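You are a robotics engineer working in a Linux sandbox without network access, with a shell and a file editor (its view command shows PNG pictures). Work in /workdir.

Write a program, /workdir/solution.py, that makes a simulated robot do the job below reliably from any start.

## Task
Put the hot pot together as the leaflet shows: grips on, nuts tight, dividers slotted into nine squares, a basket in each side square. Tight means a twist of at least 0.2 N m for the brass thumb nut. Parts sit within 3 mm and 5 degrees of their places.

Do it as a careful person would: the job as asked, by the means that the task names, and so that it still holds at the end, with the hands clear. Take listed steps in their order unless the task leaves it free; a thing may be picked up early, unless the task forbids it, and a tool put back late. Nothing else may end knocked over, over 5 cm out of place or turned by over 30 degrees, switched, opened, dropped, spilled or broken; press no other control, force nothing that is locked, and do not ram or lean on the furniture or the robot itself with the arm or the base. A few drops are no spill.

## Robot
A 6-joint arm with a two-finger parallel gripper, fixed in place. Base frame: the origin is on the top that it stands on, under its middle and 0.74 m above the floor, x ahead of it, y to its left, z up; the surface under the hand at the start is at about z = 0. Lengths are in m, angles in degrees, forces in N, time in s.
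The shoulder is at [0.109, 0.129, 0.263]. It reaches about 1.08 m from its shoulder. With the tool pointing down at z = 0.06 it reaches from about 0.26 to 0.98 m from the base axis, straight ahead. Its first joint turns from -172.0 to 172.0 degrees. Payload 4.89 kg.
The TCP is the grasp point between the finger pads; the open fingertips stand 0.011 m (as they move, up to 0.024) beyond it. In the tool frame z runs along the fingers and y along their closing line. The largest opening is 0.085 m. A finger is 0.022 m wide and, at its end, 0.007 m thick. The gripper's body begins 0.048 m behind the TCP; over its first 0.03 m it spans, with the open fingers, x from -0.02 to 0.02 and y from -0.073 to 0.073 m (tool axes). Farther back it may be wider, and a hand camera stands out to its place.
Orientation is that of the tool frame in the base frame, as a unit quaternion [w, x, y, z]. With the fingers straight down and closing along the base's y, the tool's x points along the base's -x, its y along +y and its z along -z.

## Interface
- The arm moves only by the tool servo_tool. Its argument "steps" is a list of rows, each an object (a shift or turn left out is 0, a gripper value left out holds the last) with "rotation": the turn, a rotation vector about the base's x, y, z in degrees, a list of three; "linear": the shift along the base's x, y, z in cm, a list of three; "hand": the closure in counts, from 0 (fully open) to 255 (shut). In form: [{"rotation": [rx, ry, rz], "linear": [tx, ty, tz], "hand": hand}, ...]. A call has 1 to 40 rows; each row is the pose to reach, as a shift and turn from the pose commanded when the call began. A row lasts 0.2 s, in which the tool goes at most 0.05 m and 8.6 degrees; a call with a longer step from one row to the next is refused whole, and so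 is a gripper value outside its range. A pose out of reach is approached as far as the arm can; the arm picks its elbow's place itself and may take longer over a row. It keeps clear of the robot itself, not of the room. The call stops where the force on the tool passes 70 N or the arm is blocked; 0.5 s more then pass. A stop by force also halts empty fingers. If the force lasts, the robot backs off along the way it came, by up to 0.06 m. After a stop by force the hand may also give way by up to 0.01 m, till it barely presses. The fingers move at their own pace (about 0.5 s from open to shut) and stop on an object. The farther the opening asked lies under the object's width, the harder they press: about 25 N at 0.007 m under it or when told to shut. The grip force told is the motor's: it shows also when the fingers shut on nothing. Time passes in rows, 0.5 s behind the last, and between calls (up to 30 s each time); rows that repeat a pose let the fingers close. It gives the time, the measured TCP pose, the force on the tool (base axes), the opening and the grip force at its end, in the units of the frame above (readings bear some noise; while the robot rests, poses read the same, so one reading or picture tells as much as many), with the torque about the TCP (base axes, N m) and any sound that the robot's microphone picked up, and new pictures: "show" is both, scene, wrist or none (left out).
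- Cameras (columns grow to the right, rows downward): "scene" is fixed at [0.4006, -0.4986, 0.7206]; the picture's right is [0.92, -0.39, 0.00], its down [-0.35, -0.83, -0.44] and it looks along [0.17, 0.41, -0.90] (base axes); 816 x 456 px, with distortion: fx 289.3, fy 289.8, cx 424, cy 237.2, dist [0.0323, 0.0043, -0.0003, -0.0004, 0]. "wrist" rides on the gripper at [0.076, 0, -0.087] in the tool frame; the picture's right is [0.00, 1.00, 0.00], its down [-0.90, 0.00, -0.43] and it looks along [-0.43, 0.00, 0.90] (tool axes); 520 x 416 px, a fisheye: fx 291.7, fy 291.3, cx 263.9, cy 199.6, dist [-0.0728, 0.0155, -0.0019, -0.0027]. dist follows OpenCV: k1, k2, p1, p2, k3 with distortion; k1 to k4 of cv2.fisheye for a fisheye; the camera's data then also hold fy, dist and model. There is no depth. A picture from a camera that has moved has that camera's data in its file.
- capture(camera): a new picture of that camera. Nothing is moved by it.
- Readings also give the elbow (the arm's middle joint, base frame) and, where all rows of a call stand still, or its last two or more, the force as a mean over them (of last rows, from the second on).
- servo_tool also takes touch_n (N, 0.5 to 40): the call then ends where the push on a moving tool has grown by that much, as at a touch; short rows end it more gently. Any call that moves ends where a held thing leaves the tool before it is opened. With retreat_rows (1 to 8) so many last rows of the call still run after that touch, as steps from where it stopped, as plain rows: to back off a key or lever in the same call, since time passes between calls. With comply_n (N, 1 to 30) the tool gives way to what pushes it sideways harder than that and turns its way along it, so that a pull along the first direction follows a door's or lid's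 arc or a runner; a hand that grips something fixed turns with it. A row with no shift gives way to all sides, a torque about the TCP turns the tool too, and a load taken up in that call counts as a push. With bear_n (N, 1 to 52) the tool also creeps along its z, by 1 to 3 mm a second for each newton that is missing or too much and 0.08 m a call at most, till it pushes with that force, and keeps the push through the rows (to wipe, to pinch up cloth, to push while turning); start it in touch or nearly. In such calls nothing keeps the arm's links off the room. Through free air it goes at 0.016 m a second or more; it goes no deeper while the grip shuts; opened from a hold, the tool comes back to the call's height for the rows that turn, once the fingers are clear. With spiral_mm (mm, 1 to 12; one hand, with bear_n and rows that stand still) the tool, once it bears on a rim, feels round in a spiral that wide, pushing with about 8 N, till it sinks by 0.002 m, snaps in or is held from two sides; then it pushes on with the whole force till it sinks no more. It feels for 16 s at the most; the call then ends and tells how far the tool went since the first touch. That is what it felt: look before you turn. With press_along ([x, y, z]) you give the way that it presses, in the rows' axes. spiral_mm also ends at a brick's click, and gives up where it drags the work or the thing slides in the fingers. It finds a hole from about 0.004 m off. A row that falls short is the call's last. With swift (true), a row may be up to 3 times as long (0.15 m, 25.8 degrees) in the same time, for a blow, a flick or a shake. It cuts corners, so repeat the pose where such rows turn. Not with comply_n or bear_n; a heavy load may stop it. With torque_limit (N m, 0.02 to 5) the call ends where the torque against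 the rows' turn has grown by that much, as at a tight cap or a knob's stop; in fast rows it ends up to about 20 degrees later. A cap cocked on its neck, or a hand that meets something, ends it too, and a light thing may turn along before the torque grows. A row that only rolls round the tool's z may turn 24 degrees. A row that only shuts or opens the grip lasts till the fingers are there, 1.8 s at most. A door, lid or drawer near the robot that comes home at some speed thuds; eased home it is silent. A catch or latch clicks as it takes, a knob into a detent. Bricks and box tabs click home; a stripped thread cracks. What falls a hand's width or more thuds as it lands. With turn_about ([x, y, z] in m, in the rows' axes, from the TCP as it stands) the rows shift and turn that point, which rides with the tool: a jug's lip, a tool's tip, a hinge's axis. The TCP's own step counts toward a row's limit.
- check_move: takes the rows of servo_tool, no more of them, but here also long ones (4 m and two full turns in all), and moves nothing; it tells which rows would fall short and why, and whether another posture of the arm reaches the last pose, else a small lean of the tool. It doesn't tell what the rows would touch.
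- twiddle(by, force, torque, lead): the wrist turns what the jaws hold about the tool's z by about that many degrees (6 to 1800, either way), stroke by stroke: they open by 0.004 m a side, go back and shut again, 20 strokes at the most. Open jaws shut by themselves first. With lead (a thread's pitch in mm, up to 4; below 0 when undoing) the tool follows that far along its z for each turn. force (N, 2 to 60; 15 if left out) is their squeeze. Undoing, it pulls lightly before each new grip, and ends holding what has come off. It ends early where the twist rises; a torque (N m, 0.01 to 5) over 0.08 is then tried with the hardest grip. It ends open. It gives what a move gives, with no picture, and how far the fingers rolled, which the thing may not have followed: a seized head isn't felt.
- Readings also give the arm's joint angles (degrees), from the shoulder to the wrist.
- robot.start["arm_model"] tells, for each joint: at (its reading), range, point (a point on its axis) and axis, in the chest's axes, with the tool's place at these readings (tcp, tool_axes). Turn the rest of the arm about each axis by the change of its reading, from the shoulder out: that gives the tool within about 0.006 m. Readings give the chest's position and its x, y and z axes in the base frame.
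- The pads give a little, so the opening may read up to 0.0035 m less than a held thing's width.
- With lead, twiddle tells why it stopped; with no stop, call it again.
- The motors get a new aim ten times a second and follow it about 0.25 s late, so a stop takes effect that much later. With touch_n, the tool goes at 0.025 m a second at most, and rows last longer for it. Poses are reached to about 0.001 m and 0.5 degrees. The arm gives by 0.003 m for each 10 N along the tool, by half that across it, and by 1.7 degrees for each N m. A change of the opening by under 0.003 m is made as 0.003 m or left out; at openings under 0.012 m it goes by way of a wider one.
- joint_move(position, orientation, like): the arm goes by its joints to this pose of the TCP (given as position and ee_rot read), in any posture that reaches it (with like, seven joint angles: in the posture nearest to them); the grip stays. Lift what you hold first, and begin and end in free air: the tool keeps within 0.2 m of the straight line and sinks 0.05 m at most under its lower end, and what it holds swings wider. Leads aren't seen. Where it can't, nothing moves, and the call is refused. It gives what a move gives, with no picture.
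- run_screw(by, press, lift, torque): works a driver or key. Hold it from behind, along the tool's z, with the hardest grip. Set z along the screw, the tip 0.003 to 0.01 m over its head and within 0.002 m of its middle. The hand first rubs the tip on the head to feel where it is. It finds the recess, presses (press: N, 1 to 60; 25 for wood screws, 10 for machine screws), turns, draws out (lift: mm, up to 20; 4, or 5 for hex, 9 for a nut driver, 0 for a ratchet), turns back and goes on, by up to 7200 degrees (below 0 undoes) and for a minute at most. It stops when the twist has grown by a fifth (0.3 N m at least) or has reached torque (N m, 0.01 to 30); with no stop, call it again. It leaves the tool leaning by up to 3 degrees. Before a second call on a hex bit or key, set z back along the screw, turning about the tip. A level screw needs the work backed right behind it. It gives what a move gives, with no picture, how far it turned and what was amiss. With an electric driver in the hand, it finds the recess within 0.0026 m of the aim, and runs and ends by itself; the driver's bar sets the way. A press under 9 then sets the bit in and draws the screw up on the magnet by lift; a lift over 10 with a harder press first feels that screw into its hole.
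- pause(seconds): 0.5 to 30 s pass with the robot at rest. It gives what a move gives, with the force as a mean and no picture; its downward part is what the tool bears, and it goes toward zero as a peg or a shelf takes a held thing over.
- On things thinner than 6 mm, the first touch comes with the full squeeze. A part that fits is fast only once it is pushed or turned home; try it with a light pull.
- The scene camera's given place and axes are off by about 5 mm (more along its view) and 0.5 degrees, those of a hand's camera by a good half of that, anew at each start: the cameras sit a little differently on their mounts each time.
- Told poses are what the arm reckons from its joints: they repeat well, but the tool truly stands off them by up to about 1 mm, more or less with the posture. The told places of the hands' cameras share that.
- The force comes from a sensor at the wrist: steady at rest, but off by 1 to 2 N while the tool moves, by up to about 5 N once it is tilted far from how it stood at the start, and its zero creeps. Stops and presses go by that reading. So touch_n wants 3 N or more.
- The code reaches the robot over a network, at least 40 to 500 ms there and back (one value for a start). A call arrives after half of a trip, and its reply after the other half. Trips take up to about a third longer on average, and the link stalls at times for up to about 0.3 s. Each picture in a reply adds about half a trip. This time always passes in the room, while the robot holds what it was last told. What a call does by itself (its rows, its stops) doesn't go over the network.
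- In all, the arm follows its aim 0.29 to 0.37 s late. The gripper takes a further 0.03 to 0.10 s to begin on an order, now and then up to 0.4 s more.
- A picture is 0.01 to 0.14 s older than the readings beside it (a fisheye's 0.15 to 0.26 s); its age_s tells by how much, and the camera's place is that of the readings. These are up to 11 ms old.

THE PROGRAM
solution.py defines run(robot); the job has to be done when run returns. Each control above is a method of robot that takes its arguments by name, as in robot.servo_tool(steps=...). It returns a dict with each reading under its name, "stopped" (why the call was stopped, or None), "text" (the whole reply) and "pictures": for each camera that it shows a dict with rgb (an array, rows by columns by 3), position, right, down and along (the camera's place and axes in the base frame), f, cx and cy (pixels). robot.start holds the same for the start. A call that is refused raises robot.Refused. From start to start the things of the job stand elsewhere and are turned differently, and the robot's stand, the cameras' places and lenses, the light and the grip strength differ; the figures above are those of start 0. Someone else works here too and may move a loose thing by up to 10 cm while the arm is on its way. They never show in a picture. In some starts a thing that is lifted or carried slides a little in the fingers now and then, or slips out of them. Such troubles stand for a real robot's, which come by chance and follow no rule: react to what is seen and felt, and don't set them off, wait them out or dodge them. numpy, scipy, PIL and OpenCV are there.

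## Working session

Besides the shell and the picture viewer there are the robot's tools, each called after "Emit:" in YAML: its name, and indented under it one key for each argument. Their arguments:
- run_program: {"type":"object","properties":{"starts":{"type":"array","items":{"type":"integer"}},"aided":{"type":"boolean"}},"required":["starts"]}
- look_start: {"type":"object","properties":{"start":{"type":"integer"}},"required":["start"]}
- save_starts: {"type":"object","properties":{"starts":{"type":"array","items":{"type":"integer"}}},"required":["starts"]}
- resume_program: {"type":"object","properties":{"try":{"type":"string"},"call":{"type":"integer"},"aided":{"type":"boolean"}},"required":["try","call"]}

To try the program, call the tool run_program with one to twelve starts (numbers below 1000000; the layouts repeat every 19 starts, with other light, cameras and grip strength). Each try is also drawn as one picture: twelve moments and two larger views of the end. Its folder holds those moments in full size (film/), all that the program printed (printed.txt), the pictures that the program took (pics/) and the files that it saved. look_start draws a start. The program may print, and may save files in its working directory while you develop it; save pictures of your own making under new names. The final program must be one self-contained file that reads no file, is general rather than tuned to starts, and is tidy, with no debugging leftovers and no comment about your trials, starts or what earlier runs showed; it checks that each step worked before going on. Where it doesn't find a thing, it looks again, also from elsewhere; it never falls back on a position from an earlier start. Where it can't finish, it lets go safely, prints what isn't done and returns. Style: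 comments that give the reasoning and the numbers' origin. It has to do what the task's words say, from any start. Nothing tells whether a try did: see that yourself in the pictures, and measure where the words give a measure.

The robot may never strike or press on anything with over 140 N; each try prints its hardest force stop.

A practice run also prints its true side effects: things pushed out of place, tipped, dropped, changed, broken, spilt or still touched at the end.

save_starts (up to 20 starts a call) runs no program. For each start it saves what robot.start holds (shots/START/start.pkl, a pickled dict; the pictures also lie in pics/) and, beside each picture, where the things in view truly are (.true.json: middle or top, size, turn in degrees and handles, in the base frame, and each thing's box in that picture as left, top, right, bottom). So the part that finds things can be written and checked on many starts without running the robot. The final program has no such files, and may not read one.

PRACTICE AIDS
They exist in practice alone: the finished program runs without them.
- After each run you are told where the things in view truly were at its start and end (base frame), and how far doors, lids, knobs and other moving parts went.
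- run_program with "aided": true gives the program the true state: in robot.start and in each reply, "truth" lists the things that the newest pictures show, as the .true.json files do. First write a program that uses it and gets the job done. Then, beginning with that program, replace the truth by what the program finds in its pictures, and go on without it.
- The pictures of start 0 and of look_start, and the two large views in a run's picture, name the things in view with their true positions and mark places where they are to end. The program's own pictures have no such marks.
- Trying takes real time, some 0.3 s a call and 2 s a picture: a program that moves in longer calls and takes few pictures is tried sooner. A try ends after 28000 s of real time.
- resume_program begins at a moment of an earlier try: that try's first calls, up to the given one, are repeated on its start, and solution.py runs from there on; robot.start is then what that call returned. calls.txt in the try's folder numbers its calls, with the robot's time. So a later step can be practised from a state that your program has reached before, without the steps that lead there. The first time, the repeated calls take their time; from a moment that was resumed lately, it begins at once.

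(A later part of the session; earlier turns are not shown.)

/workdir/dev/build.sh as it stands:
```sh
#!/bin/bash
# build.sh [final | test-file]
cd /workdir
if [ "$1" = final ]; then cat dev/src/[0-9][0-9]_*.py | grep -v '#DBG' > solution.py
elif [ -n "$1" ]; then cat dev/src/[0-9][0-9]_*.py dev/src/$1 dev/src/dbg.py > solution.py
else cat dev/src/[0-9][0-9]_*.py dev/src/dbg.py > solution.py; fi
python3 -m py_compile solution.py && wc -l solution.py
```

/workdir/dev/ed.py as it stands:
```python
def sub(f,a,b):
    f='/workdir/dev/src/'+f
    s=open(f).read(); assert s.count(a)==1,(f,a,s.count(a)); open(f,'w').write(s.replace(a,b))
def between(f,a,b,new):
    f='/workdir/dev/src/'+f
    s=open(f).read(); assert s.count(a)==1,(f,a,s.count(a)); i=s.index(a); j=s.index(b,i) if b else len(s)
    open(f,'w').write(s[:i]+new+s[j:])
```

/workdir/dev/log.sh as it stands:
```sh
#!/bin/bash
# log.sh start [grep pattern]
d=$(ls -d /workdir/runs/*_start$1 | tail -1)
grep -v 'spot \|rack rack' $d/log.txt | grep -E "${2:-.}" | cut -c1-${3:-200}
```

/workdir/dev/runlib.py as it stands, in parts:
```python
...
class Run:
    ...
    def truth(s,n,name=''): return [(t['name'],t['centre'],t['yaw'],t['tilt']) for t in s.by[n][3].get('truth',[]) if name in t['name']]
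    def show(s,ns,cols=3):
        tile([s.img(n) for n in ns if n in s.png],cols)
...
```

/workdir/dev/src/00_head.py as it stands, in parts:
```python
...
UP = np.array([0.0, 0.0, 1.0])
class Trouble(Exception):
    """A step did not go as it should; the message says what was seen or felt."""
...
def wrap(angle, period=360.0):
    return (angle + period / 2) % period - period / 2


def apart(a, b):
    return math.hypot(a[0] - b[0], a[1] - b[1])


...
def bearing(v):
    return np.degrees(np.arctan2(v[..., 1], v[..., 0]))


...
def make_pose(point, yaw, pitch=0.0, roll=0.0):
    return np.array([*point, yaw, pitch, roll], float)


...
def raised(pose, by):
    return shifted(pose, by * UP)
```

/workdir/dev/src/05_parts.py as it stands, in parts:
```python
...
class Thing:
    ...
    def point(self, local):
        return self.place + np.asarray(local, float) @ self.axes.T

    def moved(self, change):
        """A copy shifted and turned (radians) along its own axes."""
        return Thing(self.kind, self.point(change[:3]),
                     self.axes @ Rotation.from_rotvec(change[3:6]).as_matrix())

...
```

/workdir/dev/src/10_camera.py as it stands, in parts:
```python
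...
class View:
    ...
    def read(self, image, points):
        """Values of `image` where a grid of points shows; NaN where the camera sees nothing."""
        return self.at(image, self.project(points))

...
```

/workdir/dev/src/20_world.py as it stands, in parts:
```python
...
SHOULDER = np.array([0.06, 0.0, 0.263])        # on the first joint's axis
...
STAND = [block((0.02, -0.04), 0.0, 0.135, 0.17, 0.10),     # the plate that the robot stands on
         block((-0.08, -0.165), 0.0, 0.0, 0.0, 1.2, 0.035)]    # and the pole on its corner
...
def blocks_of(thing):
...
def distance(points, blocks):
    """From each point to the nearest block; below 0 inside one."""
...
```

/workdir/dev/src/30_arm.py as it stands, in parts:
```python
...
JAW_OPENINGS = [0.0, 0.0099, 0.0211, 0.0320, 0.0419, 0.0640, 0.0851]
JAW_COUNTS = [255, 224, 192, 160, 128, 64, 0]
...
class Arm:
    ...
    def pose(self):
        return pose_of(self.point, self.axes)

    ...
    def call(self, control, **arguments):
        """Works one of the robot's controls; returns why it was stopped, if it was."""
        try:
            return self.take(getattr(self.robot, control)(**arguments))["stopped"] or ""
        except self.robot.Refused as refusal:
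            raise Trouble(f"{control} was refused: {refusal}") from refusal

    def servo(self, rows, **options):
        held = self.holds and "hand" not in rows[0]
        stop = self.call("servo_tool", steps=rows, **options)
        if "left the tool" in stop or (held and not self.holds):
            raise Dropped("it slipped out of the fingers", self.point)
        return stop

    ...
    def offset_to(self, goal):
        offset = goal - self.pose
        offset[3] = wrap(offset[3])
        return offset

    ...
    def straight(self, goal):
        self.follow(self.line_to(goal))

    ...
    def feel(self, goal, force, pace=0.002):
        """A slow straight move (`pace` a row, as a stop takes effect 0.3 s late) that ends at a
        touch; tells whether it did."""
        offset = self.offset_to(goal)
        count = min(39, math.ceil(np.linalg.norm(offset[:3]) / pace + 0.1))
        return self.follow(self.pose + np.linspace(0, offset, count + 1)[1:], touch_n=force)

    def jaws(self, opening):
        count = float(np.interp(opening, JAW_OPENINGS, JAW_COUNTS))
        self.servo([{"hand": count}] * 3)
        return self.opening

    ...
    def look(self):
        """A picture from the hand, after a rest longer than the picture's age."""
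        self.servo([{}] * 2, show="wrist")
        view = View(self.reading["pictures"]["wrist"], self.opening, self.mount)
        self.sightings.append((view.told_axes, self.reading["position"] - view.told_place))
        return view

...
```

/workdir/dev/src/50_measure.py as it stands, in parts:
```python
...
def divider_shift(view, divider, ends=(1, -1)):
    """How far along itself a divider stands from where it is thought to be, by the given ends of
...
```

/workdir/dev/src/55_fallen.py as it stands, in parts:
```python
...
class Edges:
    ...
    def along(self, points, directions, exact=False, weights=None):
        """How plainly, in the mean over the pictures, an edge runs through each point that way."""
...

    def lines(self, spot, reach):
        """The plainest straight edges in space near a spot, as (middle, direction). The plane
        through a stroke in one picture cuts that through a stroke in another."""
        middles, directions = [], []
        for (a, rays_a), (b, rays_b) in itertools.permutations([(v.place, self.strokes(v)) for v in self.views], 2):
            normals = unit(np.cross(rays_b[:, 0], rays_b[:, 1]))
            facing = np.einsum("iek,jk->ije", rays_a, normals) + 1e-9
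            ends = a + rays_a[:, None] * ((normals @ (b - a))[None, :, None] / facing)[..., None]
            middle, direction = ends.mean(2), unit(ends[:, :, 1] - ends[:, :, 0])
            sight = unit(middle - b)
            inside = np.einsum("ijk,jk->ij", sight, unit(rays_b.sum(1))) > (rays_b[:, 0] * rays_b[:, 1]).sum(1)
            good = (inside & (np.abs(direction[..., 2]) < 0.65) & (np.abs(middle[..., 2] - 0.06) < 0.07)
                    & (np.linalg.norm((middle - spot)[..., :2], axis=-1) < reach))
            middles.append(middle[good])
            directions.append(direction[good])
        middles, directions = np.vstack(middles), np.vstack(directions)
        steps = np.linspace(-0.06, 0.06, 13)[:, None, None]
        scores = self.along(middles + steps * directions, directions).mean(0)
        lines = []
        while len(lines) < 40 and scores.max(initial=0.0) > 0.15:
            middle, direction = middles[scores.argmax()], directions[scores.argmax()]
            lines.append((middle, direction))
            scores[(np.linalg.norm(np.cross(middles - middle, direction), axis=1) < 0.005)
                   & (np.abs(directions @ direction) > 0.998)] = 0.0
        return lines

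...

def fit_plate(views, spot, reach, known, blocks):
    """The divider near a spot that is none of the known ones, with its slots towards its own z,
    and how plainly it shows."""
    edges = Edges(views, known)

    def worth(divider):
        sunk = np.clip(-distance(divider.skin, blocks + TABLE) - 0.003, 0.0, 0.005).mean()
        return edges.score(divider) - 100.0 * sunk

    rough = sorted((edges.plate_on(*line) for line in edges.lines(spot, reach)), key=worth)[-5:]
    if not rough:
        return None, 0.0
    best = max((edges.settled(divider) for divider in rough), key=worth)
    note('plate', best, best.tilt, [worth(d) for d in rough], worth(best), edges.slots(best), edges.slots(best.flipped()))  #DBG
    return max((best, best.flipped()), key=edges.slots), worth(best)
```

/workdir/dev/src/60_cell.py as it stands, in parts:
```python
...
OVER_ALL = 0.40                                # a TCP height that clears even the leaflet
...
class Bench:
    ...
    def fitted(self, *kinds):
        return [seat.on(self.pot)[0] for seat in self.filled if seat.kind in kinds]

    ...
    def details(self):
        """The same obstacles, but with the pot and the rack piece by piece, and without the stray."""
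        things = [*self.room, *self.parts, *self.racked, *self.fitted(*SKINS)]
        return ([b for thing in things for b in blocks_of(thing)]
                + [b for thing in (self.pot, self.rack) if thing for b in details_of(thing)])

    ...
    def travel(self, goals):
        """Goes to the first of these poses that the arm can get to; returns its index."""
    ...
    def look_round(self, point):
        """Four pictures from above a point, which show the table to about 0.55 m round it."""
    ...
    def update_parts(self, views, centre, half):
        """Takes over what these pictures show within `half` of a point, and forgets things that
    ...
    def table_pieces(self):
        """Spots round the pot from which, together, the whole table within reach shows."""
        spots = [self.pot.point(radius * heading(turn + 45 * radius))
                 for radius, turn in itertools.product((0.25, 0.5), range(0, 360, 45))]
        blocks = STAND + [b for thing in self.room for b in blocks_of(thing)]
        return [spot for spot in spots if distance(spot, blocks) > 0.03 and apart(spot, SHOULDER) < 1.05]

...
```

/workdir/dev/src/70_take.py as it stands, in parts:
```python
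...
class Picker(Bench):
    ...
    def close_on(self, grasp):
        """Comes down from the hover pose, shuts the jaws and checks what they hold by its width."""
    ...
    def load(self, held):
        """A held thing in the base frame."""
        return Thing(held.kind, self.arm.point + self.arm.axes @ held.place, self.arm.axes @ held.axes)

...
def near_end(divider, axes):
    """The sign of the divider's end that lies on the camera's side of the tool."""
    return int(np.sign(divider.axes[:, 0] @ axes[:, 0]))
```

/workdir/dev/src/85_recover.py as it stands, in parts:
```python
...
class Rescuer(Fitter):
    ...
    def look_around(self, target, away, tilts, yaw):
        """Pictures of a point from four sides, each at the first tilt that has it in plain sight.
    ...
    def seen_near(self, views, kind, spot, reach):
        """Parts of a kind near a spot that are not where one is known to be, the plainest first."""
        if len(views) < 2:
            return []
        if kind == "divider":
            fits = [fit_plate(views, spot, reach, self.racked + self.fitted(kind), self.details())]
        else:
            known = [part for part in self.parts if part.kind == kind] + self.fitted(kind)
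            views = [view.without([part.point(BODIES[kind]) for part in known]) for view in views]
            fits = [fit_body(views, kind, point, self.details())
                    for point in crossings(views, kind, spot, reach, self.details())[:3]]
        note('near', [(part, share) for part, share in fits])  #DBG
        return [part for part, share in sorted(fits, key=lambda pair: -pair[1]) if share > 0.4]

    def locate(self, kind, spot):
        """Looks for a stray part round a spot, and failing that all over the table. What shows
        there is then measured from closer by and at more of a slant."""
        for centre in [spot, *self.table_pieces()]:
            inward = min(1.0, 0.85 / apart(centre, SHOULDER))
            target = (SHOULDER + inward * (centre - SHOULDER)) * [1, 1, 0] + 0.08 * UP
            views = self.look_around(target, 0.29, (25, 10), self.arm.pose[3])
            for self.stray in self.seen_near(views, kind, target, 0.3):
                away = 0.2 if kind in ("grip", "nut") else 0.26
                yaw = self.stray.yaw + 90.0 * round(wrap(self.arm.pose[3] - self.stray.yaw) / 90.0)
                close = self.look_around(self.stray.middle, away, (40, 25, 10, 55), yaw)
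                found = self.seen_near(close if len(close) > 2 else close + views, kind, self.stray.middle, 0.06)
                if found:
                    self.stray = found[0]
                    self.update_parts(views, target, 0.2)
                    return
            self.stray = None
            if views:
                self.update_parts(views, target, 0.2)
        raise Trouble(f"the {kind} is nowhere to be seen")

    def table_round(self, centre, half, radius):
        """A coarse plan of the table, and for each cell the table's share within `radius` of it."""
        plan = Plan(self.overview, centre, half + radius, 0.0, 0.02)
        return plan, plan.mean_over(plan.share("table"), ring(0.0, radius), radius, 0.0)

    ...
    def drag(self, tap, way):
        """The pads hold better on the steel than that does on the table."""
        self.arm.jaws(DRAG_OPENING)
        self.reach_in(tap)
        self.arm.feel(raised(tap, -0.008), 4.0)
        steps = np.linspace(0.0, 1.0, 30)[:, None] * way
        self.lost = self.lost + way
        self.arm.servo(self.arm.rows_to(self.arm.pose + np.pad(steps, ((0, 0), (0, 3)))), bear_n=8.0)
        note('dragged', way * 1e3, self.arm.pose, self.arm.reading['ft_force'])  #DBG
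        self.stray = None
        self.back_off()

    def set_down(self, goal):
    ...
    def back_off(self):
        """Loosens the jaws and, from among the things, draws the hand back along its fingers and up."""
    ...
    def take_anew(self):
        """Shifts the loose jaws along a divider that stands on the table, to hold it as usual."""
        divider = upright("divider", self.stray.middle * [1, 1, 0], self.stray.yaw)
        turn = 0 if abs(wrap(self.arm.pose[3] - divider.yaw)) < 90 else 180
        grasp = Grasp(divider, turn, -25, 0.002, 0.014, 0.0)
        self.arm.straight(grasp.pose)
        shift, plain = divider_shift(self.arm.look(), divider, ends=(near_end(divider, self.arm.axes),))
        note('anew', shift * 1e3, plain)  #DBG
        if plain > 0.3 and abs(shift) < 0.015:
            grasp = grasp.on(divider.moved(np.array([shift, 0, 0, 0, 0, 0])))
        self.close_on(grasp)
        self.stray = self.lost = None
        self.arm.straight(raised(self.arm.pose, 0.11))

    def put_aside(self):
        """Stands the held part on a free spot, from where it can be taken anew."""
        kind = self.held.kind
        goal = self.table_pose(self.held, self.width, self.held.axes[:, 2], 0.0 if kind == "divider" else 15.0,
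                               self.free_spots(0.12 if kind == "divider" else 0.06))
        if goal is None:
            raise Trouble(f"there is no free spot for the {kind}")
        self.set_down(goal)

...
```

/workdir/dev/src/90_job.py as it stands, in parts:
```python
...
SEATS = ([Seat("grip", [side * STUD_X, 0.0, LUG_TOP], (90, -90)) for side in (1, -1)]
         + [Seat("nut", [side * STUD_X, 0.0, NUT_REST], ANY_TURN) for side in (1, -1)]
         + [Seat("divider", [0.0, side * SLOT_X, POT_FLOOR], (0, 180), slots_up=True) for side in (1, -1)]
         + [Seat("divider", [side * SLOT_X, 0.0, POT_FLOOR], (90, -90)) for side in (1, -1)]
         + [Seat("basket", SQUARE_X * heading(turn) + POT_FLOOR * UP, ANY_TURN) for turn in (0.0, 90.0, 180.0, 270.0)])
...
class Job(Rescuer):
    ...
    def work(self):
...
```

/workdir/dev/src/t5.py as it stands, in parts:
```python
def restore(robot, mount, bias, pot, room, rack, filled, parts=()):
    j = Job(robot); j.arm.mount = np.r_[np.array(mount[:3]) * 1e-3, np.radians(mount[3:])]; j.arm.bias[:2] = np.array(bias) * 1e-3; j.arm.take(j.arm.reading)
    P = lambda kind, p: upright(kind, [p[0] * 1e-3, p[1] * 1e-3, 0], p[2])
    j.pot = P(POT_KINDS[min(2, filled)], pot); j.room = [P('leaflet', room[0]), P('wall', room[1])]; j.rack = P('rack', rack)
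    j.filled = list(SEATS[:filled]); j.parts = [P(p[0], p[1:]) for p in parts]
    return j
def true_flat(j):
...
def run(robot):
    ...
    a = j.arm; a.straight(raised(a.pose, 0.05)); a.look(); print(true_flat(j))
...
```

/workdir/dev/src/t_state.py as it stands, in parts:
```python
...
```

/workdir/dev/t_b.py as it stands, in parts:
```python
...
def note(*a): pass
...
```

```bash
cd /workdir/dev; cat > /tmp/e2.py <<'EOF'
exec(open('/workdir/dev/ed.py').read())
sub('55_fallen.py','''    def lines(self, spot, reach):
        """The plainest straight edges in space near a spot, as (middle, direction). The plane
        through a stroke in one picture cuts that through a stroke in another."""
''','''    def lines(self, spot, reach, shunned):
        """The plainest straight edges in space near a spot and off the shunned obstacles, as (middle,
        direction). The plane through a stroke in one picture cuts that through a stroke in another."""
''')
sub('55_fallen.py','''        scores = self.along(middles + steps * directions, directions).mean(0)
''','''        scores = self.along(middles + steps * directions, directions).mean(0) * (distance(middles, shunned) > 0.008)
''')
sub('55_fallen.py','''def fit_plate(views, spot, reach, known, blocks):
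    """The divider near a spot that is none of the known ones, with its slots towards its own z,
    and how plainly it shows."""
''','''def fit_plate(views, spot, reach, known, blocks, shunned):
    """The divider near a spot that is none of the known ones, with its slots towards its own z,
    and how plainly it shows. The leaflet has to be shunned, as its ruled lines would pass for one."""
''')
sub('55_fallen.py','edges.lines(spot, reach))','edges.lines(spot, reach, shunned))')
sub('85_recover.py','''            fits = [fit_plate(views, spot, reach, self.racked + self.fitted(kind), self.details())]
''','''            shunned = STAND + [b for thing in self.room for b in blocks_of(thing)]
            fits = [fit_plate(views, spot, reach, self.racked + self.fitted(kind), self.details(), shunned)]
''')
between('85_recover.py','''    def locate(self''','''    def table_round''','''    def measure_stray(self, views=()):
        """Looks at the stray from close by and at a slant; tells whether it is there."""
        kind, middle = self.stray.kind, self.stray.middle
        yaw = bearing(self.stray.axes[:, 0])
        yaw += 90.0 * round(wrap(self.arm.pose[3] - yaw) / 90.0)
        close = self.look_around(middle, 0.2 if kind in ("grip", "nut") else 0.26, (40, 25, 10, 55), yaw)
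        found = self.seen_near(close if len(close) > 2 else [*close, *views], kind, middle, 0.07)
        self.stray = found[0] if found else None
        return bool(found)

    def locate(self, kind, spot):
        """Looks for a stray part where it was last seen, then round a spot, then all over the table."""
        if self.stray and self.measure_stray():
            return
        for centre in [spot, *self.table_pieces()]:
            inward = min(1.0, 0.85 / apart(centre, SHOULDER))
            target = (SHOULDER + inward * (centre - SHOULDER)) * [1, 1, 0] + 0.08 * UP
            views = self.look_around(target, 0.29, (25, 10), self.arm.pose[3])
            for self.stray in self.seen_near(views, kind, target, 0.3):
                if self.measure_stray(views):
                    break
            if views:
                self.update_parts(views, target, 0.2)
            if self.stray:
                return
        raise Trouble(f"the {kind} is nowhere to be seen")

''')
sub('85_recover.py','''        self.lost = self.lost + way
        self.arm.servo(''','''        self.stray.place += way
        self.lost = self.stray.middle
        self.arm.servo(''')
sub('85_recover.py','''        self.stray = None
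        self.back_off()
''','''        self.back_off()
''')
between('85_recover.py','''        self.arm.straight(grasp.pose)
        shift, plain''','''    def put_aside''','''        self.arm.straight(grasp.pose)
        self.close_on(grasp)
        self.stray = self.lost = None
        shift, plain = divider_shift(self.arm.look(), self.load(self.held), (near_end(divider, self.arm.axes),))
        note('anew', shift * 1e3, plain)  #DBG
        if plain > 0.3:
            self.held = self.held.moved(np.array([shift, 0, 0, 0, 0, 0]))
        self.arm.straight(raised(self.arm.pose, 0.11))

''')
sub('85_recover.py','''        """Shifts the loose jaws along a divider that stands on the table, to hold it as usual."""''','''        """Shifts the loose jaws along a divider that stands on the table, to hold it as usual; its
        end then shows right under the camera."""''')
EOF
python3 /tmp/e2.py
cat src/t_state.py > src/t5.py; cat >> src/t5.py <<'EOF'
def run(robot):
    j = restore(robot, [-0.02,-3.08,-0.29,0.071,-0.0018,-0.0688], [-0.39,-0.50], (542.3,-199.6,26.8), [(670,-30,45),(834.7,137.6,45.5)], (389,55,49), 7)
    a = j.arm; a.straight(raised(a.pose, 0.05)); a.look(); print(true_flat(j))
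    a.jaws(0.085); j.overview = j.look_round(j.pot.place + OVER_ALL * UP); j.update_parts(j.overview, j.pot.place, 0.62)
    j.lost = np.array([0.46, -0.05, 0.1])
    del SEATS[8:]
    try: j.work()
    except Trouble as t: print('END', t)
EOF
./build.sh t5.py; grep -n "^\[29[0-9]\|^\[28[0-9]" /workdir/runs/024_start62/log.txt | cut -c1-200
```

```text
2535 solution.py
176:[287 1006.8] plate divider[475.9,13.1,1.3 yaw -101.01 tilt -0.2,-57.3] 89.32 (0.4852 0.507 0.522 0.7052 0.717) 0.7254 0.00236 0.6777
177:[287 1006.8] near ((divider[528.3,-11.7,2.0 yaw 78.99 tilt -0.2,57.3] 0.7254))
178:[295 1028.7] plate divider[476.1,13.7,1.6 yaw 27.38 tilt -0.1,57.3] 89.93 (0.3458 0.3792 0.5465 0.6553 0.6973) 0.7234 -0.002528 0.7097
179:[295 1028.7] near ((divider[528.5,-11.1,1.6 yaw -152.62 tilt -0.1,-57.3] 0.7234))
180:[295 1028.7] spot grip ()
181:[295 1028.7] spot nut ()
182:[295 1028.7] spot basket ()
183:[295 1028.7] rack rack[389.8,55.1,0.0 yaw 49.50 tilt 0.0,0.0]
184:[295 1028.7] located divider[476.1,13.7,1.6 yaw 27.38 tilt -0.1,57.3] 89.93
185:[295 1028.7] stage 2 1 1
```

Emit:
resume_program:
  try: "024_start62"
  call: 295
  aided: true

```text
start 62: the program ran to its end; ended at 1815 s after 305 calls; force stops 0; side effects: divider is still touched; picture: runs/030_start62/film.png
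truly, at the start (base frame, m): hot pot middle [0.541, -0.203, 0.042], turned 27.0 degrees; divider middle [0.344, 0.094, 0.039], turned 49.0 degrees; divider middle [0.374, 0.068, 0.039], turned 49.0 degrees; divider middle [0.404, 0.042, 0.039], turned 49.0 degrees; divider middle [0.435, 0.016, 0.039], turned 49.0 degrees; dipping basket middle [0.643, -0.389, 0.055], turned 133.0 degrees; dipping basket middle [0.871, -0.219, 0.055], turned -169.0 degrees; dipping basket middle [0.549, -0.556, 0.055], turned 23.0 degrees; dipping basket middle [0.671, -0.493, 0.055], turned -6.0 degrees; wooden grip middle [0.893, -0.333, 0.007], turned -90.0 degrees; wooden grip middle [0.773, -0.312, 0.007], turned 123.0 degrees; brass thumb nut middle [0.791, -0.522, 0.007], turned -145.0 degrees; brass thumb nut middle [0.692, -0.338, 0.007], turned 13.0 degrees; divider rack middle [0.389, 0.055, 0.014], turned -41.0 degrees; leaflet middle [0.741, 0.036, 0.133], turned -46.0 degrees
truly, at the end (base frame, m): hot pot middle [0.542, -0.2, 0.042], turned 27.0 degrees; divider middle [0.526, -0.168, 0.033], turned 27.0 degrees; divider middle [0.558, -0.232, 0.033], turned 27.0 degrees; divider middle [0.574, -0.184, 0.033], turned -63.0 degrees; divider middle [0.509, -0.004, 0.001], turned 56.0 degrees; dipping basket middle [0.643, -0.389, 0.055], turned 133.0 degrees; dipping basket middle [0.871, -0.219, 0.055], turned -169.0 degrees; dipping basket middle [0.549, -0.556, 0.055], turned 23.0 degrees; dipping basket middle [0.671, -0.493, 0.055], turned -6.0 degrees; wooden grip middle [0.411, -0.267, 0.065], turned -153.0 degrees; wooden grip middle [0.671, -0.134, 0.065], turned -153.0 degrees; brass thumb nut middle [0.672, -0.134, 0.079], turned -127.0 degrees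; brass thumb nut middle [0.411, -0.266, 0.079], turned 2.0 degrees; divider rack middle [0.386, 0.057, 0.014], turned -40.0 degrees; leaflet middle [0.746, 0.039, 0.133], turned -47.0 degrees
[([0.502, 0.001, 0.001], 65.0, 90)]
Setback: the jaws shut to 55.4 mm, which is no divider
Setback: the jaws shut to 55.4 mm, which is no divider
Setback: the jaws shut to 55.4 mm, which is no divider
Setback: the jaws shut to 55.1 mm, which is no divider
Setback: the jaws shut to 55.1 mm, which is no divider
Setback: the jaws shut to 55.4 mm, which is no divider
Setback: the jaws shut to 53.5 mm, which is no divider
Setback: it slipped out of the fingers
Setback: the jaws shut to 55.1 mm, which is no divider
END too many setbacks
```

```bash
cd /workdir/dev; ./log.sh 62 'located|skim|shut|STOP|drag|TROUBLE|stage|pinch' 200 | head -75; python3 - <<'EOF'
exec(open('/workdir/dev/runlib.py').read())
r=Run('030_start62')
for n in sorted(r.png)[::4]: print(n,[t[1:] for t in r.truth(n,'divider') if t[3]==90])
r.show(sorted(r.png)[10:16],3)
EOF
```

```text
[33 1126.4] located divider[476.2,13.7,1.8 yaw -247.59 tilt 0.1,-57.3] 90.12
[33 1126.4] stage 1 2 2
[42 1152.1]   STOP servo_tool stopped in row 6: touch (0.4937 -0.0168 0.0179) (-0.9 -0.2 2.3) 0.064
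[42 1152.1] skim [   0.49   -0.02    0.02 -115.     -0.19   -0.12]
[43 1153.9] pinch [   0.49   -0.02    0.02 -115.34    0.      0.  ] 0.058 [ 20.   -29.    17.82]
[44 1155.6] shut 0.058 0.0554 1.6 [   0.49   -0.02    0.02 -115.07   -0.22    0.13] (-1.2 0.6 7.8)
[44 1155.6] TROUBLE the jaws shut to 55.4 mm, which is no divider
[58 1189.2] located divider[475.6,14.1,1.7 yaw -84.01 tilt -0.1,57.3] 90.22
[58 1189.2] stage 1 2 2
[67 1215.7]   STOP servo_tool stopped in row 6: touch (0.4926 -0.017 0.018) (-1.1 0.5 2.2) 0.064
[67 1215.7] skim [ 0.49 -0.02  0.02 64.27  0.   -0.  ]
[68 1217.5] pinch [ 0.49 -0.02  0.02 64.46  0.    0.  ] 0.058 [-20.    29.    17.82]
[69 1219.0] shut 0.058 0.0554 1.6 [ 0.49 -0.02  0.02 64.27  0.02 -0.25] (-1.5 0.7 7.5)
[69 1219.0] TROUBLE the jaws shut to 55.4 mm, which is no divider
[84 1258.0] located divider[475.1,14.4,1.4 yaw -133.94 tilt 0.0,-57.3] 89.99
[84 1258.0] stage 1 2 2
[93 1285.2]   STOP servo_tool stopped in row 6: touch (0.4917 -0.0175 0.018) (-0.4 0.2 1.7) 0.064
[93 1285.2] skim [ 0.49 -0.02  0.02 64.42  0.1   0.06]
[94 1287.0] pinch [ 0.49 -0.02  0.02 64.09  0.    0.  ] 0.058 [-20.    29.    17.82]
[95 1288.7] shut 0.058 0.0554 1.1 [ 0.49 -0.02  0.02 64.42 -0.26 -0.03] (-1.3 0.6 7)
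[95 1288.7] TROUBLE the jaws shut to 55.4 mm, which is no divider
[110 1327.6] located divider[474.7,14.8,1.4 yaw -215.24 tilt 0.0,-57.3] 90
[110 1327.6] stage 1 2 2
[116 1349.6]   STOP servo_tool stopped in row 6: touch (0.4919 -0.0164 0.0181) (-0.6 0.6 2) 0.0644
[116 1349.6] skim [   0.49   -0.02    0.02 -116.4    -0.38    0.17]
[128 1370.7] pinch [   0.49   -0.02    0.02 -115.96    0.      0.  ] 0.058 [ 20.   -29.    17.82]
[129 1372.6] shut 0.058 0.0551 1.2 [   0.49   -0.02    0.02 -116.66   -0.32    0.07] (-1.1 0.7 7.1)
[129 1372.6] TROUBLE the jaws shut to 55.1 mm, which is no divider
[143 1406.4] located divider[473.9,15.1,1.7 yaw -257.00 tilt 0.1,-57.3] 90.11
[143 1406.4] stage 1 2 2
[149 1432.1]   STOP servo_tool stopped in row 7: touch (0.4909 -0.0164 0.0181) (-1.3 0.2 1.8) 0.064
[149 1432.1] skim [   0.49   -0.02    0.02 -116.66    0.06   -0.1 ]
[160 1451.4] pinch [   0.49   -0.02    0.02 -116.59    0.      0.  ] 0.058 [ 20.   -29.    17.82]
[161 1453.2] shut 0.058 0.0551 0.6 [   0.49   -0.02    0.02 -116.66    0.1     0.06] (-1.4 -0.3 6.2)
[161 1453.2] TROUBLE the jaws shut to 55.1 mm, which is no divider
[175 1487.0] located divider[473.9,15.2,1.6 yaw -94.35 tilt -0.1,57.3] 90.16
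[175 1487.0] stage 1 2 2
[180 1506.9]   STOP servo_tool stopped in row 6: touch (0.4905 -0.016 0.0179) (-0.4 0.5 1.8) 0.064
[180 1506.9] skim [ 0.49 -0.02  0.02 63.5  -0.06  0.1 ]
[181 1508.7] pinch [ 0.49 -0.02  0.02 63.52  0.    0.  ] 0.058 [-20.    29.    17.82]
[182 1510.4] shut 0.058 0.0554 2.1 [ 0.49 -0.02  0.02 63.5   0.06 -0.1 ] (-2.1 1 7.3)
[182 1510.4] TROUBLE the jaws shut to 55.4 mm, which is no divider
[197 1549.8] located divider[472.7,16.0,1.7 yaw -35.47 tilt -0.1,57.3] 90.02
[197 1549.8] stage 1 2 2
[206 1576.2]   STOP servo_tool stopped in row 6: touch (0.4901 -0.0157 0.0182) (-0.6 0.9 2) 0.064
[206 1576.2] skim [   0.49   -0.01    0.02 -116.66    0.41   -0.01]
[218 1597.3] pinch [  0.49  -0.01   0.02 243.24   0.     0.  ] 0.058 [ 20.   -29.    17.82]
[219 1599.2] shut 0.058 0.0535 6.3 [   0.49   -0.02    0.02 -116.66    0.29    0.18] (-1.1 0.3 8.1)
[219 1599.2] TROUBLE the jaws shut to 53.5 mm, which is no divider
[233 1632.8] located divider[471.6,16.6,1.5 yaw -89.83 tilt -0.0,-57.3] 89.98
[242 1658.7]   STOP servo_tool stopped in row 19: touch (0.4973 0.003 0.0257) (-1 0.2 2) 0.0304
[243 1665.7] dragged [ 20. -20.  -0.] [  0.52  -0.02   0.03 -27.18   0.08  -0.14] (-3.9 3.4 9)
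[258 1705.2] located divider[487.8,10.2,1.7 yaw -122.37 tilt -0.0,57.3] 90.26
[258 1705.2] stage 1 6 2
[267 1729.4]   STOP servo_tool stopped in row 6: touch (0.5122 -0.0063 0.0181) (-1.4 0.8 2.5) 0.064
[267 1729.4] skim [   0.51   -0.01    0.02 -123.28    0.15    0.21]
[279 1750.5] pinch [  0.51  -0.01   0.02 236.87   0.     0.  ] 0.058 [ -0.   -29.    17.82]
[280 1752.6]   STOP servo_tool stopped in row 2: the held thing left the tool (0.5119 -0.0061 0.0216) (0.4 -0.1 2.5) 0.0561
[280 1752.6] TROUBLE it slipped out of the fingers
[294 1785.5] located divider[486.1,12.4,1.3 yaw 31.47 tilt -0.1,57.3] 89.8
[294 1785.5] stage 1 6 2
[303 1811.0]   STOP servo_tool stopped in row 5: touch (0.5098 -0.0036 0.0181) (-1.4 0.5 1.9) 0.064
[303 1811.0] skim [ 0.51 -0.    0.02 56.21  0.26 -0.25]
[304 1812.7] pinch [ 0.51 -0.    0.02 56.28  0.    0.  ] 0.058 [-0.   29.   17.82]
[305 1814.5] shut 0.058 0.0551 1.4 [ 0.51 -0.    0.02 56.2   0.32 -0.35] (-1.5 0.7 7.1)
[305 1814.5] TROUBLE the jaws shut to 55.1 mm, which is no divider
2 [([0.502, 0.001, 0.001], 65.0, 90)]
12 [([0.502, 0.001, 0.001], 65.0, 90)]
22 [([0.502, 0.001, 0.001], 65.0, 90)]
30 [([0.502, 0.001, 0.001], 65.0, 90)]
54 [([0.501, 0.001, 0.001], 65.0, 90)]
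77 [([0.501, 0.001, 0.001], 64.0, 90)]
101 [([0.5, 0.002, 0.001], 64.0, 90)]
110 [([0.5, 0.002, 0.001], 64.0, 90)]
141 [([0.499, 0.002, 0.001], 64.0, 90)]
171 [([0.499, 0.002, 0.001], 64.0, 90)]
190 [([0.498, 0.003, 0.001], 63.0, 90)]
225 [([0.497, 0.003, 0.001], 63.0, 90)]
233 [([0.497, 0.003, 0.001], 63.0, 90)]
255 [([0.511, -0.006, 0.001], 57.0, 90)]
290 [([0.51, -0.004, 0.001], 56.0, 90)]
```

View /workdir/v/a.png

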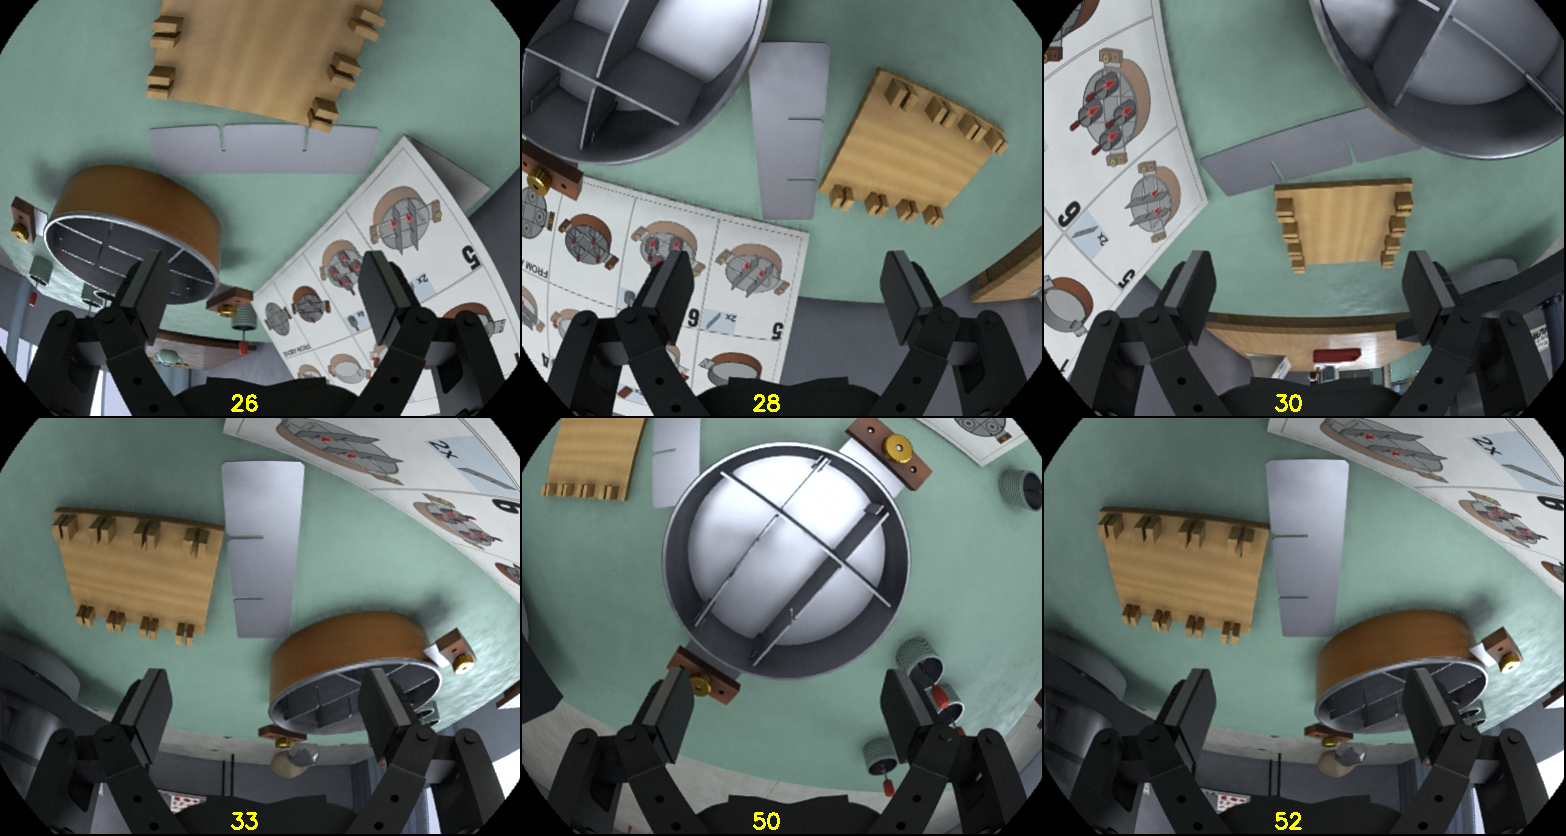

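```bash
cd /workdir/dev; cat src/t_state.py > src/t5.py; cat >> src/t5.py <<'EOF'
def run(robot):
    j = restore(robot, [-0.02,-3.08,-0.29,0.071,-0.0018,-0.0688], [-0.39,-0.50], (542.3,-199.6,26.8), [(670,-30,45),(834.7,137.6,45.5)], (386,57,50), 7)
    a = j.arm; a.look(); print(true_flat(j))
    def raw(rows, **o): return a.call('servo_tool', steps=rows, **o)
    def jaws(w, **o): raw([{'hand': float(np.interp(w, JAW_OPENINGS, JAW_COUNTS))}] * 3, **o); return a.opening
    zt = {}
    for pitch, op, h, close in [(0, .064, h, c) for c in (.0575, .0568, .056) for h in (1.3, 0.7, 1.8)] + [(-20, .064, h, c) for c in (.0572, .055) for h in (1.3, 0.7, 1.8)] + [(0, .061, h, .0572) for h in (0, .6, 1.1)]:
        c, yaw, _ = true_flat(j)[0]; yaw = wrap(yaw, 180)
        p = np.array([c[0], c[1], 0])
        jaws(op); top = make_pose(p + 0.1 * UP, yaw, pitch)
        j.travel([top]); a.straight(raised(top, -0.07))
        if (pitch, op) not in zt:
            a.feel(raised(top, -0.09), 3.0, pace=0.001); zt[pitch, op] = a.point[2]; print('touch', zt, a.reading['ft_force']); a.straight(raised(top, -0.07))
        goal = make_pose([*p[:2], zt[pitch, op] + h * 1e-3], yaw, pitch)
        for k in range(12):
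            a.straight(goal); o = a.offset_to(goal)
            if abs(o[2]) < 0.00025 and abs(o[5]) < 0.3: break
        z1, f1 = a.point[2], a.reading['ft_force'][2]
        w = jaws(close); z2, f2, g = a.point[2], a.reading['ft_force'][2], a.reading['grip_force']
        stop = raw([{'linear': [0, 0, 0.2 * i]} for i in range(1, 11)]); raw([{}] * 2, show='wrist')
        print(pitch, op, h, close, 'z %.1f f %.1f roll %.1f| closed %.1f z %.1f f %.1f grip %.1f| lifted %.1f grip %.1f' % (z1 * 1e3, f1, o[5], w * 1e3, z2 * 1e3, f2, g, a.opening * 1e3, a.reading['grip_force']), stop[:20], true_flat(j), [t['centre'] for t in a.reading['truth'] if t['name'] == 'divider'][-1])
        raw([{'linear': [0, 0, -0.2 * i]} for i in range(1, 11)], touch_n=3.0); raw([{'linear': [0, 0, 0.1]}] * 2); jaws(0.07); a.straight(raised(a.pose, 0.09)); a.look()
EOF
./build.sh t5.py
```

```text
2549 solution.py
```

Emit:
resume_program:
  try: "030_start62"
  call: 550
  aided: true

```text
start 62: the program ran to its end; ended at 2277 s after 301 calls; force stops 0; side effects: none; picture: runs/031_start62/film.png
truly, at the start (base frame, m): hot pot middle [0.541, -0.203, 0.042], turned 27.0 degrees; divider middle [0.344, 0.094, 0.039], turned 49.0 degrees; divider middle [0.374, 0.068, 0.039], turned 49.0 degrees; divider middle [0.404, 0.042, 0.039], turned 49.0 degrees; divider middle [0.435, 0.016, 0.039], turned 49.0 degrees; dipping basket middle [0.643, -0.389, 0.055], turned 133.0 degrees; dipping basket middle [0.871, -0.219, 0.055], turned -169.0 degrees; dipping basket middle [0.549, -0.556, 0.055], turned 23.0 degrees; dipping basket middle [0.671, -0.493, 0.055], turned -6.0 degrees; wooden grip middle [0.893, -0.333, 0.007], turned -90.0 degrees; wooden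 grip middle [0.773, -0.312, 0.007], turned 123.0 degrees; brass thumb nut middle [0.791, -0.522, 0.007], turned -145.0 degrees; brass thumb nut middle [0.692, -0.338, 0.007], turned 13.0 degrees; divider rack middle [0.389, 0.055, 0.014], turned -41.0 degrees; leaflet middle [0.741, 0.036, 0.133], turned -46.0 degrees
truly, at the end (base frame, m): hot pot middle [0.542, -0.2, 0.042], turned 27.0 degrees; divider middle [0.526, -0.168, 0.033], turned 27.0 degrees; divider middle [0.558, -0.232, 0.033], turned 27.0 degrees; divider middle [0.574, -0.184, 0.033], turned -63.0 degrees; divider middle [0.508, -0.005, 0.001], turned 56.0 degrees; dipping basket middle [0.643, -0.389, 0.055], turned 133.0 degrees; dipping basket middle [0.871, -0.219, 0.055], turned -169.0 degrees; dipping basket middle [0.549, -0.556, 0.055], turned 23.0 degrees; dipping basket middle [0.671, -0.493, 0.055], turned -6.0 degrees; wooden grip middle [0.411, -0.267, 0.065], turned -153.0 degrees; wooden grip middle [0.671, -0.134, 0.065], turned -153.0 degrees; brass thumb nut middle [0.672, -0.134, 0.079], turned -127.0 degrees; brass thumb nut middle [0.411, -0.266, 0.079], turned 2.0 degrees; divider rack middle [0.386, 0.057, 0.014], turned -40.0 degrees; leaflet middle [0.746, 0.039, 0.133], turned -47.0 degrees
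 90)] [0.509, -0.004, 0.001]
0 0.064 0.7 0.0568 z 19.5 f 0.8 roll -0.1| closed 57.1 z 20.2 f 3.7 grip 0.9| lifted 57.1 grip 0.1  [([0.509, -0.004, 0.001], 57.0, 90)] [0.509, -0.004, 0.001]
0 0.064 1.8 0.0568 z 20.0 f 1.5 roll -0.1| closed 57.1 z 20.8 f 4.1 grip 0.6| lifted 57.1 grip 0.1  [([0.509, -0.004, 0.001], 57.0, 90)] [0.509, -0.004, 0.001]
0 0.064 1.3 0.056 z 19.6 f 1.4 roll 0.1| closed 56.4 z 21.4 f 6.3 grip 1.1| lifted 56.1 grip 0.1  [([0.508, -0.004, 0.001], 57.0, 90)] [0.508, -0.004, 0.001]
0 0.064 0.7 0.056 z 18.8 f 1.3 roll -0.0| closed 56.8 z 21.1 f 7.6 grip 2.0| lifted 56.1 grip 0.0  [([0.508, -0.004, 0.001], 57.0, 90)] [0.508, -0.004, 0.001]
0 0.064 1.8 0.056 z 19.7 f 1.4 roll -0.1| closed 56.4 z 21.3 f 5.6 grip 0.9| lifted 56.1 grip 0.1  [([0.508, -0.003, 0.001], 57.0, 90)] [0.508, -0.003, 0.001]
touch {(0, 0.064): np.float64(0.0181), (-20, 0.064): np.float64(0.0208)} [-0.5, 0.1, 1.5]
-20 0.064 1.3 0.0572 z 22.2 f 0.4 roll -0.1| closed 58.1 z 22.3 f 0.2 grip 2.4| lifted 57.1 grip 0.0  [([0.507, -0.003, 0.001], 57.0, 90)] [0.507, -0.003, 0.001]
-20 0.064 0.7 0.0572 z 21.5 f 0.2 roll -0.1| closed 58.1 z 22.2 f 2.9 grip 2.4| lifted 57.1 grip 0.1  [([0.507, -0.002, 0.001], 57.0, 90)] [0.507, -0.002, 0.001]
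-20 0.064 1.8 0.0572 z 22.0 f 0.8 roll 0.1| closed 58.1 z 22.2 f 1.2 grip 0.5| lifted 57.8 grip 0.1  [([0.508, -0.003, 0.001], 57.0, 90)] [0.508, -0.003, 0.001]
-20 0.064 1.3 0.055 z 22.1 f 1.2 roll -0.1| closed 58.1 z 22.2 f 1.1 grip 19.9| lifted 58.1 grip 20.3  [([0.508, -0.003, 0.02], 57.0, 90)] [0.508, -0.003, 0.02]
-20 0.064 0.7 0.055 z 21.7 f 0.9 roll -0.1| closed 58.1 z 22.0 f 3.5 grip 19.6| lifted 58.1 grip 19.7  [([0.508, -0.003, 0.02], 57.0, 90)] [0.508, -0.003, 0.02]
-20 0.064 1.8 0.055 z 22.7 f 0.4 roll -0.1| closed 57.8 z 22.9 f 0.1 grip 20.5| lifted 55.4 grip 0.0 stopped in row 7: th [([0.51, -0.005, 0.001], 56.0, 90)] [0.51, -0.005, 0.001]
touch {(0, 0.064): np.float64(0.0181), (-20, 0.064): np.float64(0.0208), (0, 0.061): np.float64(0.0187)} [-1.8, 0.2, 1.8]
0 0.061 0 0.0572 z 18.9 f 6.8 roll 0.0| closed 57.1 z 20.6 f 11.7 grip 4.9| lifted 56.1 grip 0.0  [([0.509, -0.005, 0.001], 56.0, 90)] [0.509, -0.005, 0.001]
0 0.061 0.6 0.0572 z 19.5 f 1.0 roll 0.1| closed 58.1 z 19.4 f 0.9 grip 2.4| lifted 56.8 grip 0.0  [([0.508, -0.005, 0.001], 56.0, 90)] [0.508, -0.005, 0.001]
0 0.061 1.1 0.0572 z 19.9 f 1.7 roll 0.2| closed 57.1 z 20.7 f 4.3 grip 0.8| lifted 56.8 grip 0.1  [([0.508, -0.005, 0.001], 56.0, 90)] [0.508, -0.005, 0.001]
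```

```bash
cd /workdir/dev; cat /workdir/runs/031_start62/printed.txt | cut -c1-170 | head -8; python3 - <<'EOF'
s=open('/workdir/dev/src/t5.py').read()
i=s.index('in [(0, .064, h, c)'); k=s.index(':\n',i)
s=s[:i]+'in [(p, op, h, c) for p, op, c in ((-20, .064, .055), (-30, .064, .055), (-12, .064, .055), (-20, .068, .055), (-20, .064, .052)) for h in (0.0, 0.5, 1.0, 1.5)]'+s[k:]
s=s.replace("stop[:20], true_flat(j), [t['centre'] for t in a.reading['truth'] if t['name'] == 'divider'][-1])","stop[:8], true_flat(j)[0][0][2])")
open('/workdir/dev/src/t5.py','w').write(s)
EOF
./build.sh t5.py
```

```text
[([0.511, -0.006, 0.001], 57.0, 90)]
touch {(0, 0.064): np.float64(0.0181)} [-1.0, 0.5, 1.7]
0 0.064 1.3 0.0575 z 19.6 f 1.3 roll -0.1| closed 57.1 z 20.3 f 2.9 grip 0.4| lifted 57.1 grip 0.0  [([0.51, -0.005, 0.001], 57.0, 90)] [0.51, -0.005, 0.001]
0 0.064 0.7 0.0575 z 18.9 f 1.2 roll -0.1| closed 57.8 z 20.6 f 5.4 grip 1.0| lifted 57.1 grip 0.0  [([0.51, -0.005, 0.001], 57.0, 90)] [0.51, -0.005, 0.001]
0 0.064 1.8 0.0575 z 19.8 f 1.2 roll 0.2| closed 57.1 z 20.7 f 3.6 grip 0.4| lifted 57.1 grip 0.0  [([0.51, -0.005, 0.001], 57.0, 90)] [0.51, -0.005, 0.001]
0 0.064 1.3 0.0568 z 19.6 f 0.9 roll -0.1| closed 57.1 z 20.5 f 4.2 grip 1.0| lifted 57.1 grip 0.1  [([0.509, -0.004, 0.001], 57.0, 90)] [0.509, -0.004, 0.001]
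0 0.064 0.7 0.0568 z 19.5 f 0.8 roll -0.1| closed 57.1 z 20.2 f 3.7 grip 0.9| lifted 57.1 grip 0.1  [([0.509, -0.004, 0.001], 57.0, 90)] [0.509, -0.004, 0.001]
0 0.064 1.8 0.0568 z 20.0 f 1.5 roll -0.1| closed 57.1 z 20.8 f 4.1 grip 0.6| lifted 57.1 grip 0.1  [([0.509, -0.004, 0.001], 57.0, 90)] [0.509, -0.004, 0.001]
2549 solution.py
```

Emit:
resume_program:
  try: "030_start62"
  call: 550
  aided: true

```text
start 62: the program ran to its end; ended at 2319 s after 318 calls; force stops 0; side effects: none; picture: runs/032_start62/film.png
truly, at the start (base frame, m): hot pot middle [0.541, -0.203, 0.042], turned 27.0 degrees; divider middle [0.344, 0.094, 0.039], turned 49.0 degrees; divider middle [0.374, 0.068, 0.039], turned 49.0 degrees; divider middle [0.404, 0.042, 0.039], turned 49.0 degrees; divider middle [0.435, 0.016, 0.039], turned 49.0 degrees; dipping basket middle [0.643, -0.389, 0.055], turned 133.0 degrees; dipping basket middle [0.871, -0.219, 0.055], turned -169.0 degrees; dipping basket middle [0.549, -0.556, 0.055], turned 23.0 degrees; dipping basket middle [0.671, -0.493, 0.055], turned -6.0 degrees; wooden grip middle [0.893, -0.333, 0.007], turned -90.0 degrees; wooden grip middle [0.773, -0.312, 0.007], turned 123.0 degrees; brass thumb nut middle [0.791, -0.522, 0.007], turned -145.0 degrees; brass thumb nut middle [0.692, -0.338, 0.007], turned 13.0 degrees; divider rack middle [0.389, 0.055, 0.014], turned -41.0 degrees; leaflet middle [0.741, 0.036, 0.133], turned -46.0 degrees
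truly, at the end (base frame, m): hot pot middle [0.542, -0.2, 0.042], turned 27.0 degrees; divider middle [0.526, -0.168, 0.033], turned 27.0 degrees; divider middle [0.558, -0.232, 0.033], turned 27.0 degrees; divider middle [0.574, -0.185, 0.033], turned -63.0 degrees; divider middle [0.508, -0.012, 0.001], turned 54.0 degrees; dipping basket middle [0.643, -0.389, 0.055], turned 133.0 degrees; dipping basket middle [0.871, -0.219, 0.055], turned -169.0 degrees; dipping basket middle [0.549, -0.556, 0.055], turned 23.0 degrees; dipping basket middle [0.671, -0.493, 0.055], turned -6.0 degrees; wooden grip middle [0.411, -0.267, 0.065], turned -153.0 degrees; wooden grip middle [0.671, -0.134, 0.065], turned -153.0 degrees; brass thumb nut middle [0.672, -0.134, 0.079], turned -126.0 degrees; brass thumb nut middle [0.411, -0.266, 0.079], turned 2.0 degrees; divider rack middle [0.386, 0.057, 0.014], turned -40.0 degrees; leaflet middle [0.746, 0.039, 0.133], turned -47.0 degrees
8.1 z 22.1 f 7.0 grip 21.0| lifted 58.1 grip 20.6  0.019
-20 0.064 0.5 0.055 z 21.2 f 0.6 roll -0.1| closed 58.1 z 22.3 f 3.5 grip 20.4| lifted 58.1 grip 20.1  0.02
-20 0.064 1.0 0.055 z 21.6 f 0.0 roll -0.1| closed 58.1 z 22.4 f 0.0 grip 19.3| lifted 58.1 grip 19.0  0.021
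-20 0.064 1.5 0.055 z 22.2 f 0.6 roll -0.3| closed 58.1 z 22.3 f 1.0 grip 20.1| lifted 58.1 grip 20.9  0.02
touch {(-20, 0.064): np.float64(0.0206), (-30, 0.064): np.float64(0.0211)} [0.6, -0.7, 0.7]
-30 0.064 0.0 0.055 z 21.1 f 0.5 roll 0.1| closed 58.1 z 22.3 f 5.4 grip 20.0| lifted 58.1 grip 20.5  0.019
-30 0.064 0.5 0.055 z 21.5 f -0.4 roll -0.2| closed 58.1 z 22.5 f 2.3 grip 20.7| lifted 58.1 grip 20.1  0.02
-30 0.064 1.0 0.055 z 22.2 f -0.7 roll -0.2| closed 58.1 z 22.4 f -0.3 grip 20.1| lifted 58.1 grip 20.5  0.021
-30 0.064 1.5 0.055 z 22.6 f -0.4 roll 0.6| closed 58.1 z 23.0 f -0.6 grip 19.6| lifted 58.1 grip 19.0  0.021
touch {(-20, 0.064): np.float64(0.0206), (-30, 0.064): np.float64(0.0211), (-12, 0.064): np.float64(0.0198)} [-1.2, -0.5, 0.8]
-12 0.064 0.0 0.055 z 19.8 f 3.6 roll 0.1| closed 58.1 z 21.6 f 7.5 grip 20.0| lifted 58.1 grip 19.4  0.018
-12 0.064 0.5 0.055 z 20.1 f 1.4 roll -0.3| closed 58.1 z 21.4 f 4.4 grip 20.3| lifted 58.1 grip 19.9  0.019
-12 0.064 1.0 0.055 z 20.9 f 0.6 roll -0.0| closed 58.1 z 21.4 f 1.0 grip 20.1| lifted 58.1 grip 19.8  0.02
-12 0.064 1.5 0.055 z 21.3 f 1.6 roll -0.0| closed 58.1 z 21.5 f 1.3 grip 19.9| lifted 58.1 grip 20.6  0.021
touch {(-20, 0.064): np.float64(0.0206), (-30, 0.064): np.float64(0.0211), (-12, 0.064): np.float64(0.0198), (-20, 0.068): np.float64(0.0201)} [0.1, -0.1, 1.4]
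-20 0.068 0.0 0.055 z 19.9 f 1.2 roll -0.0| closed 58.1 z 22.1 f 6.5 grip 20.1| lifted 58.1 grip 19.2  0.019
-20 0.068 0.5 0.055 z 20.6 f 0.7 roll 0.0| closed 58.1 z 22.3 f 7.4 grip 20.2| lifted 58.1 grip 20.0  0.018
-20 0.068 1.0 0.055 z 20.4 f 0.4 roll 0.1| closed 58.1 z 22.1 f 7.0 grip 16.5| lifted 58.1 grip 19.7  0.019
-20 0.068 1.5 0.055 z 21.8 f 0.0 roll 0.1| closed 58.1 z 22.1 f -0.1 grip 19.5| lifted 58.1 grip 20.5  0.02
-20 0.064 0.0 0.052 z 20.8 f 1.8 roll -0.0| closed 58.1 z 22.3 f 6.5 grip 24.3| lifted 58.1 grip 24.0  0.019
-20 0.064 0.5 0.052 z 20.9 f 1.1 roll -0.3| closed 58.1 z 22.2 f 4.4 grip 23.9| lifted 58.1 grip 24.1  0.02
-20 0.064 1.0 0.052 z 21.8 f 0.3 roll 0.0| closed 58.1 z 22.2 f 3.4 grip 24.3| lifted 58.1 grip 24.3  0.021
-20 0.064 1.5 0.052 z 22.2 f -0.1 roll 0.2| closed 58.1 z 22.4 f 0.4 grip 23.4| lifted 58.1 grip 23.8  0.021
```

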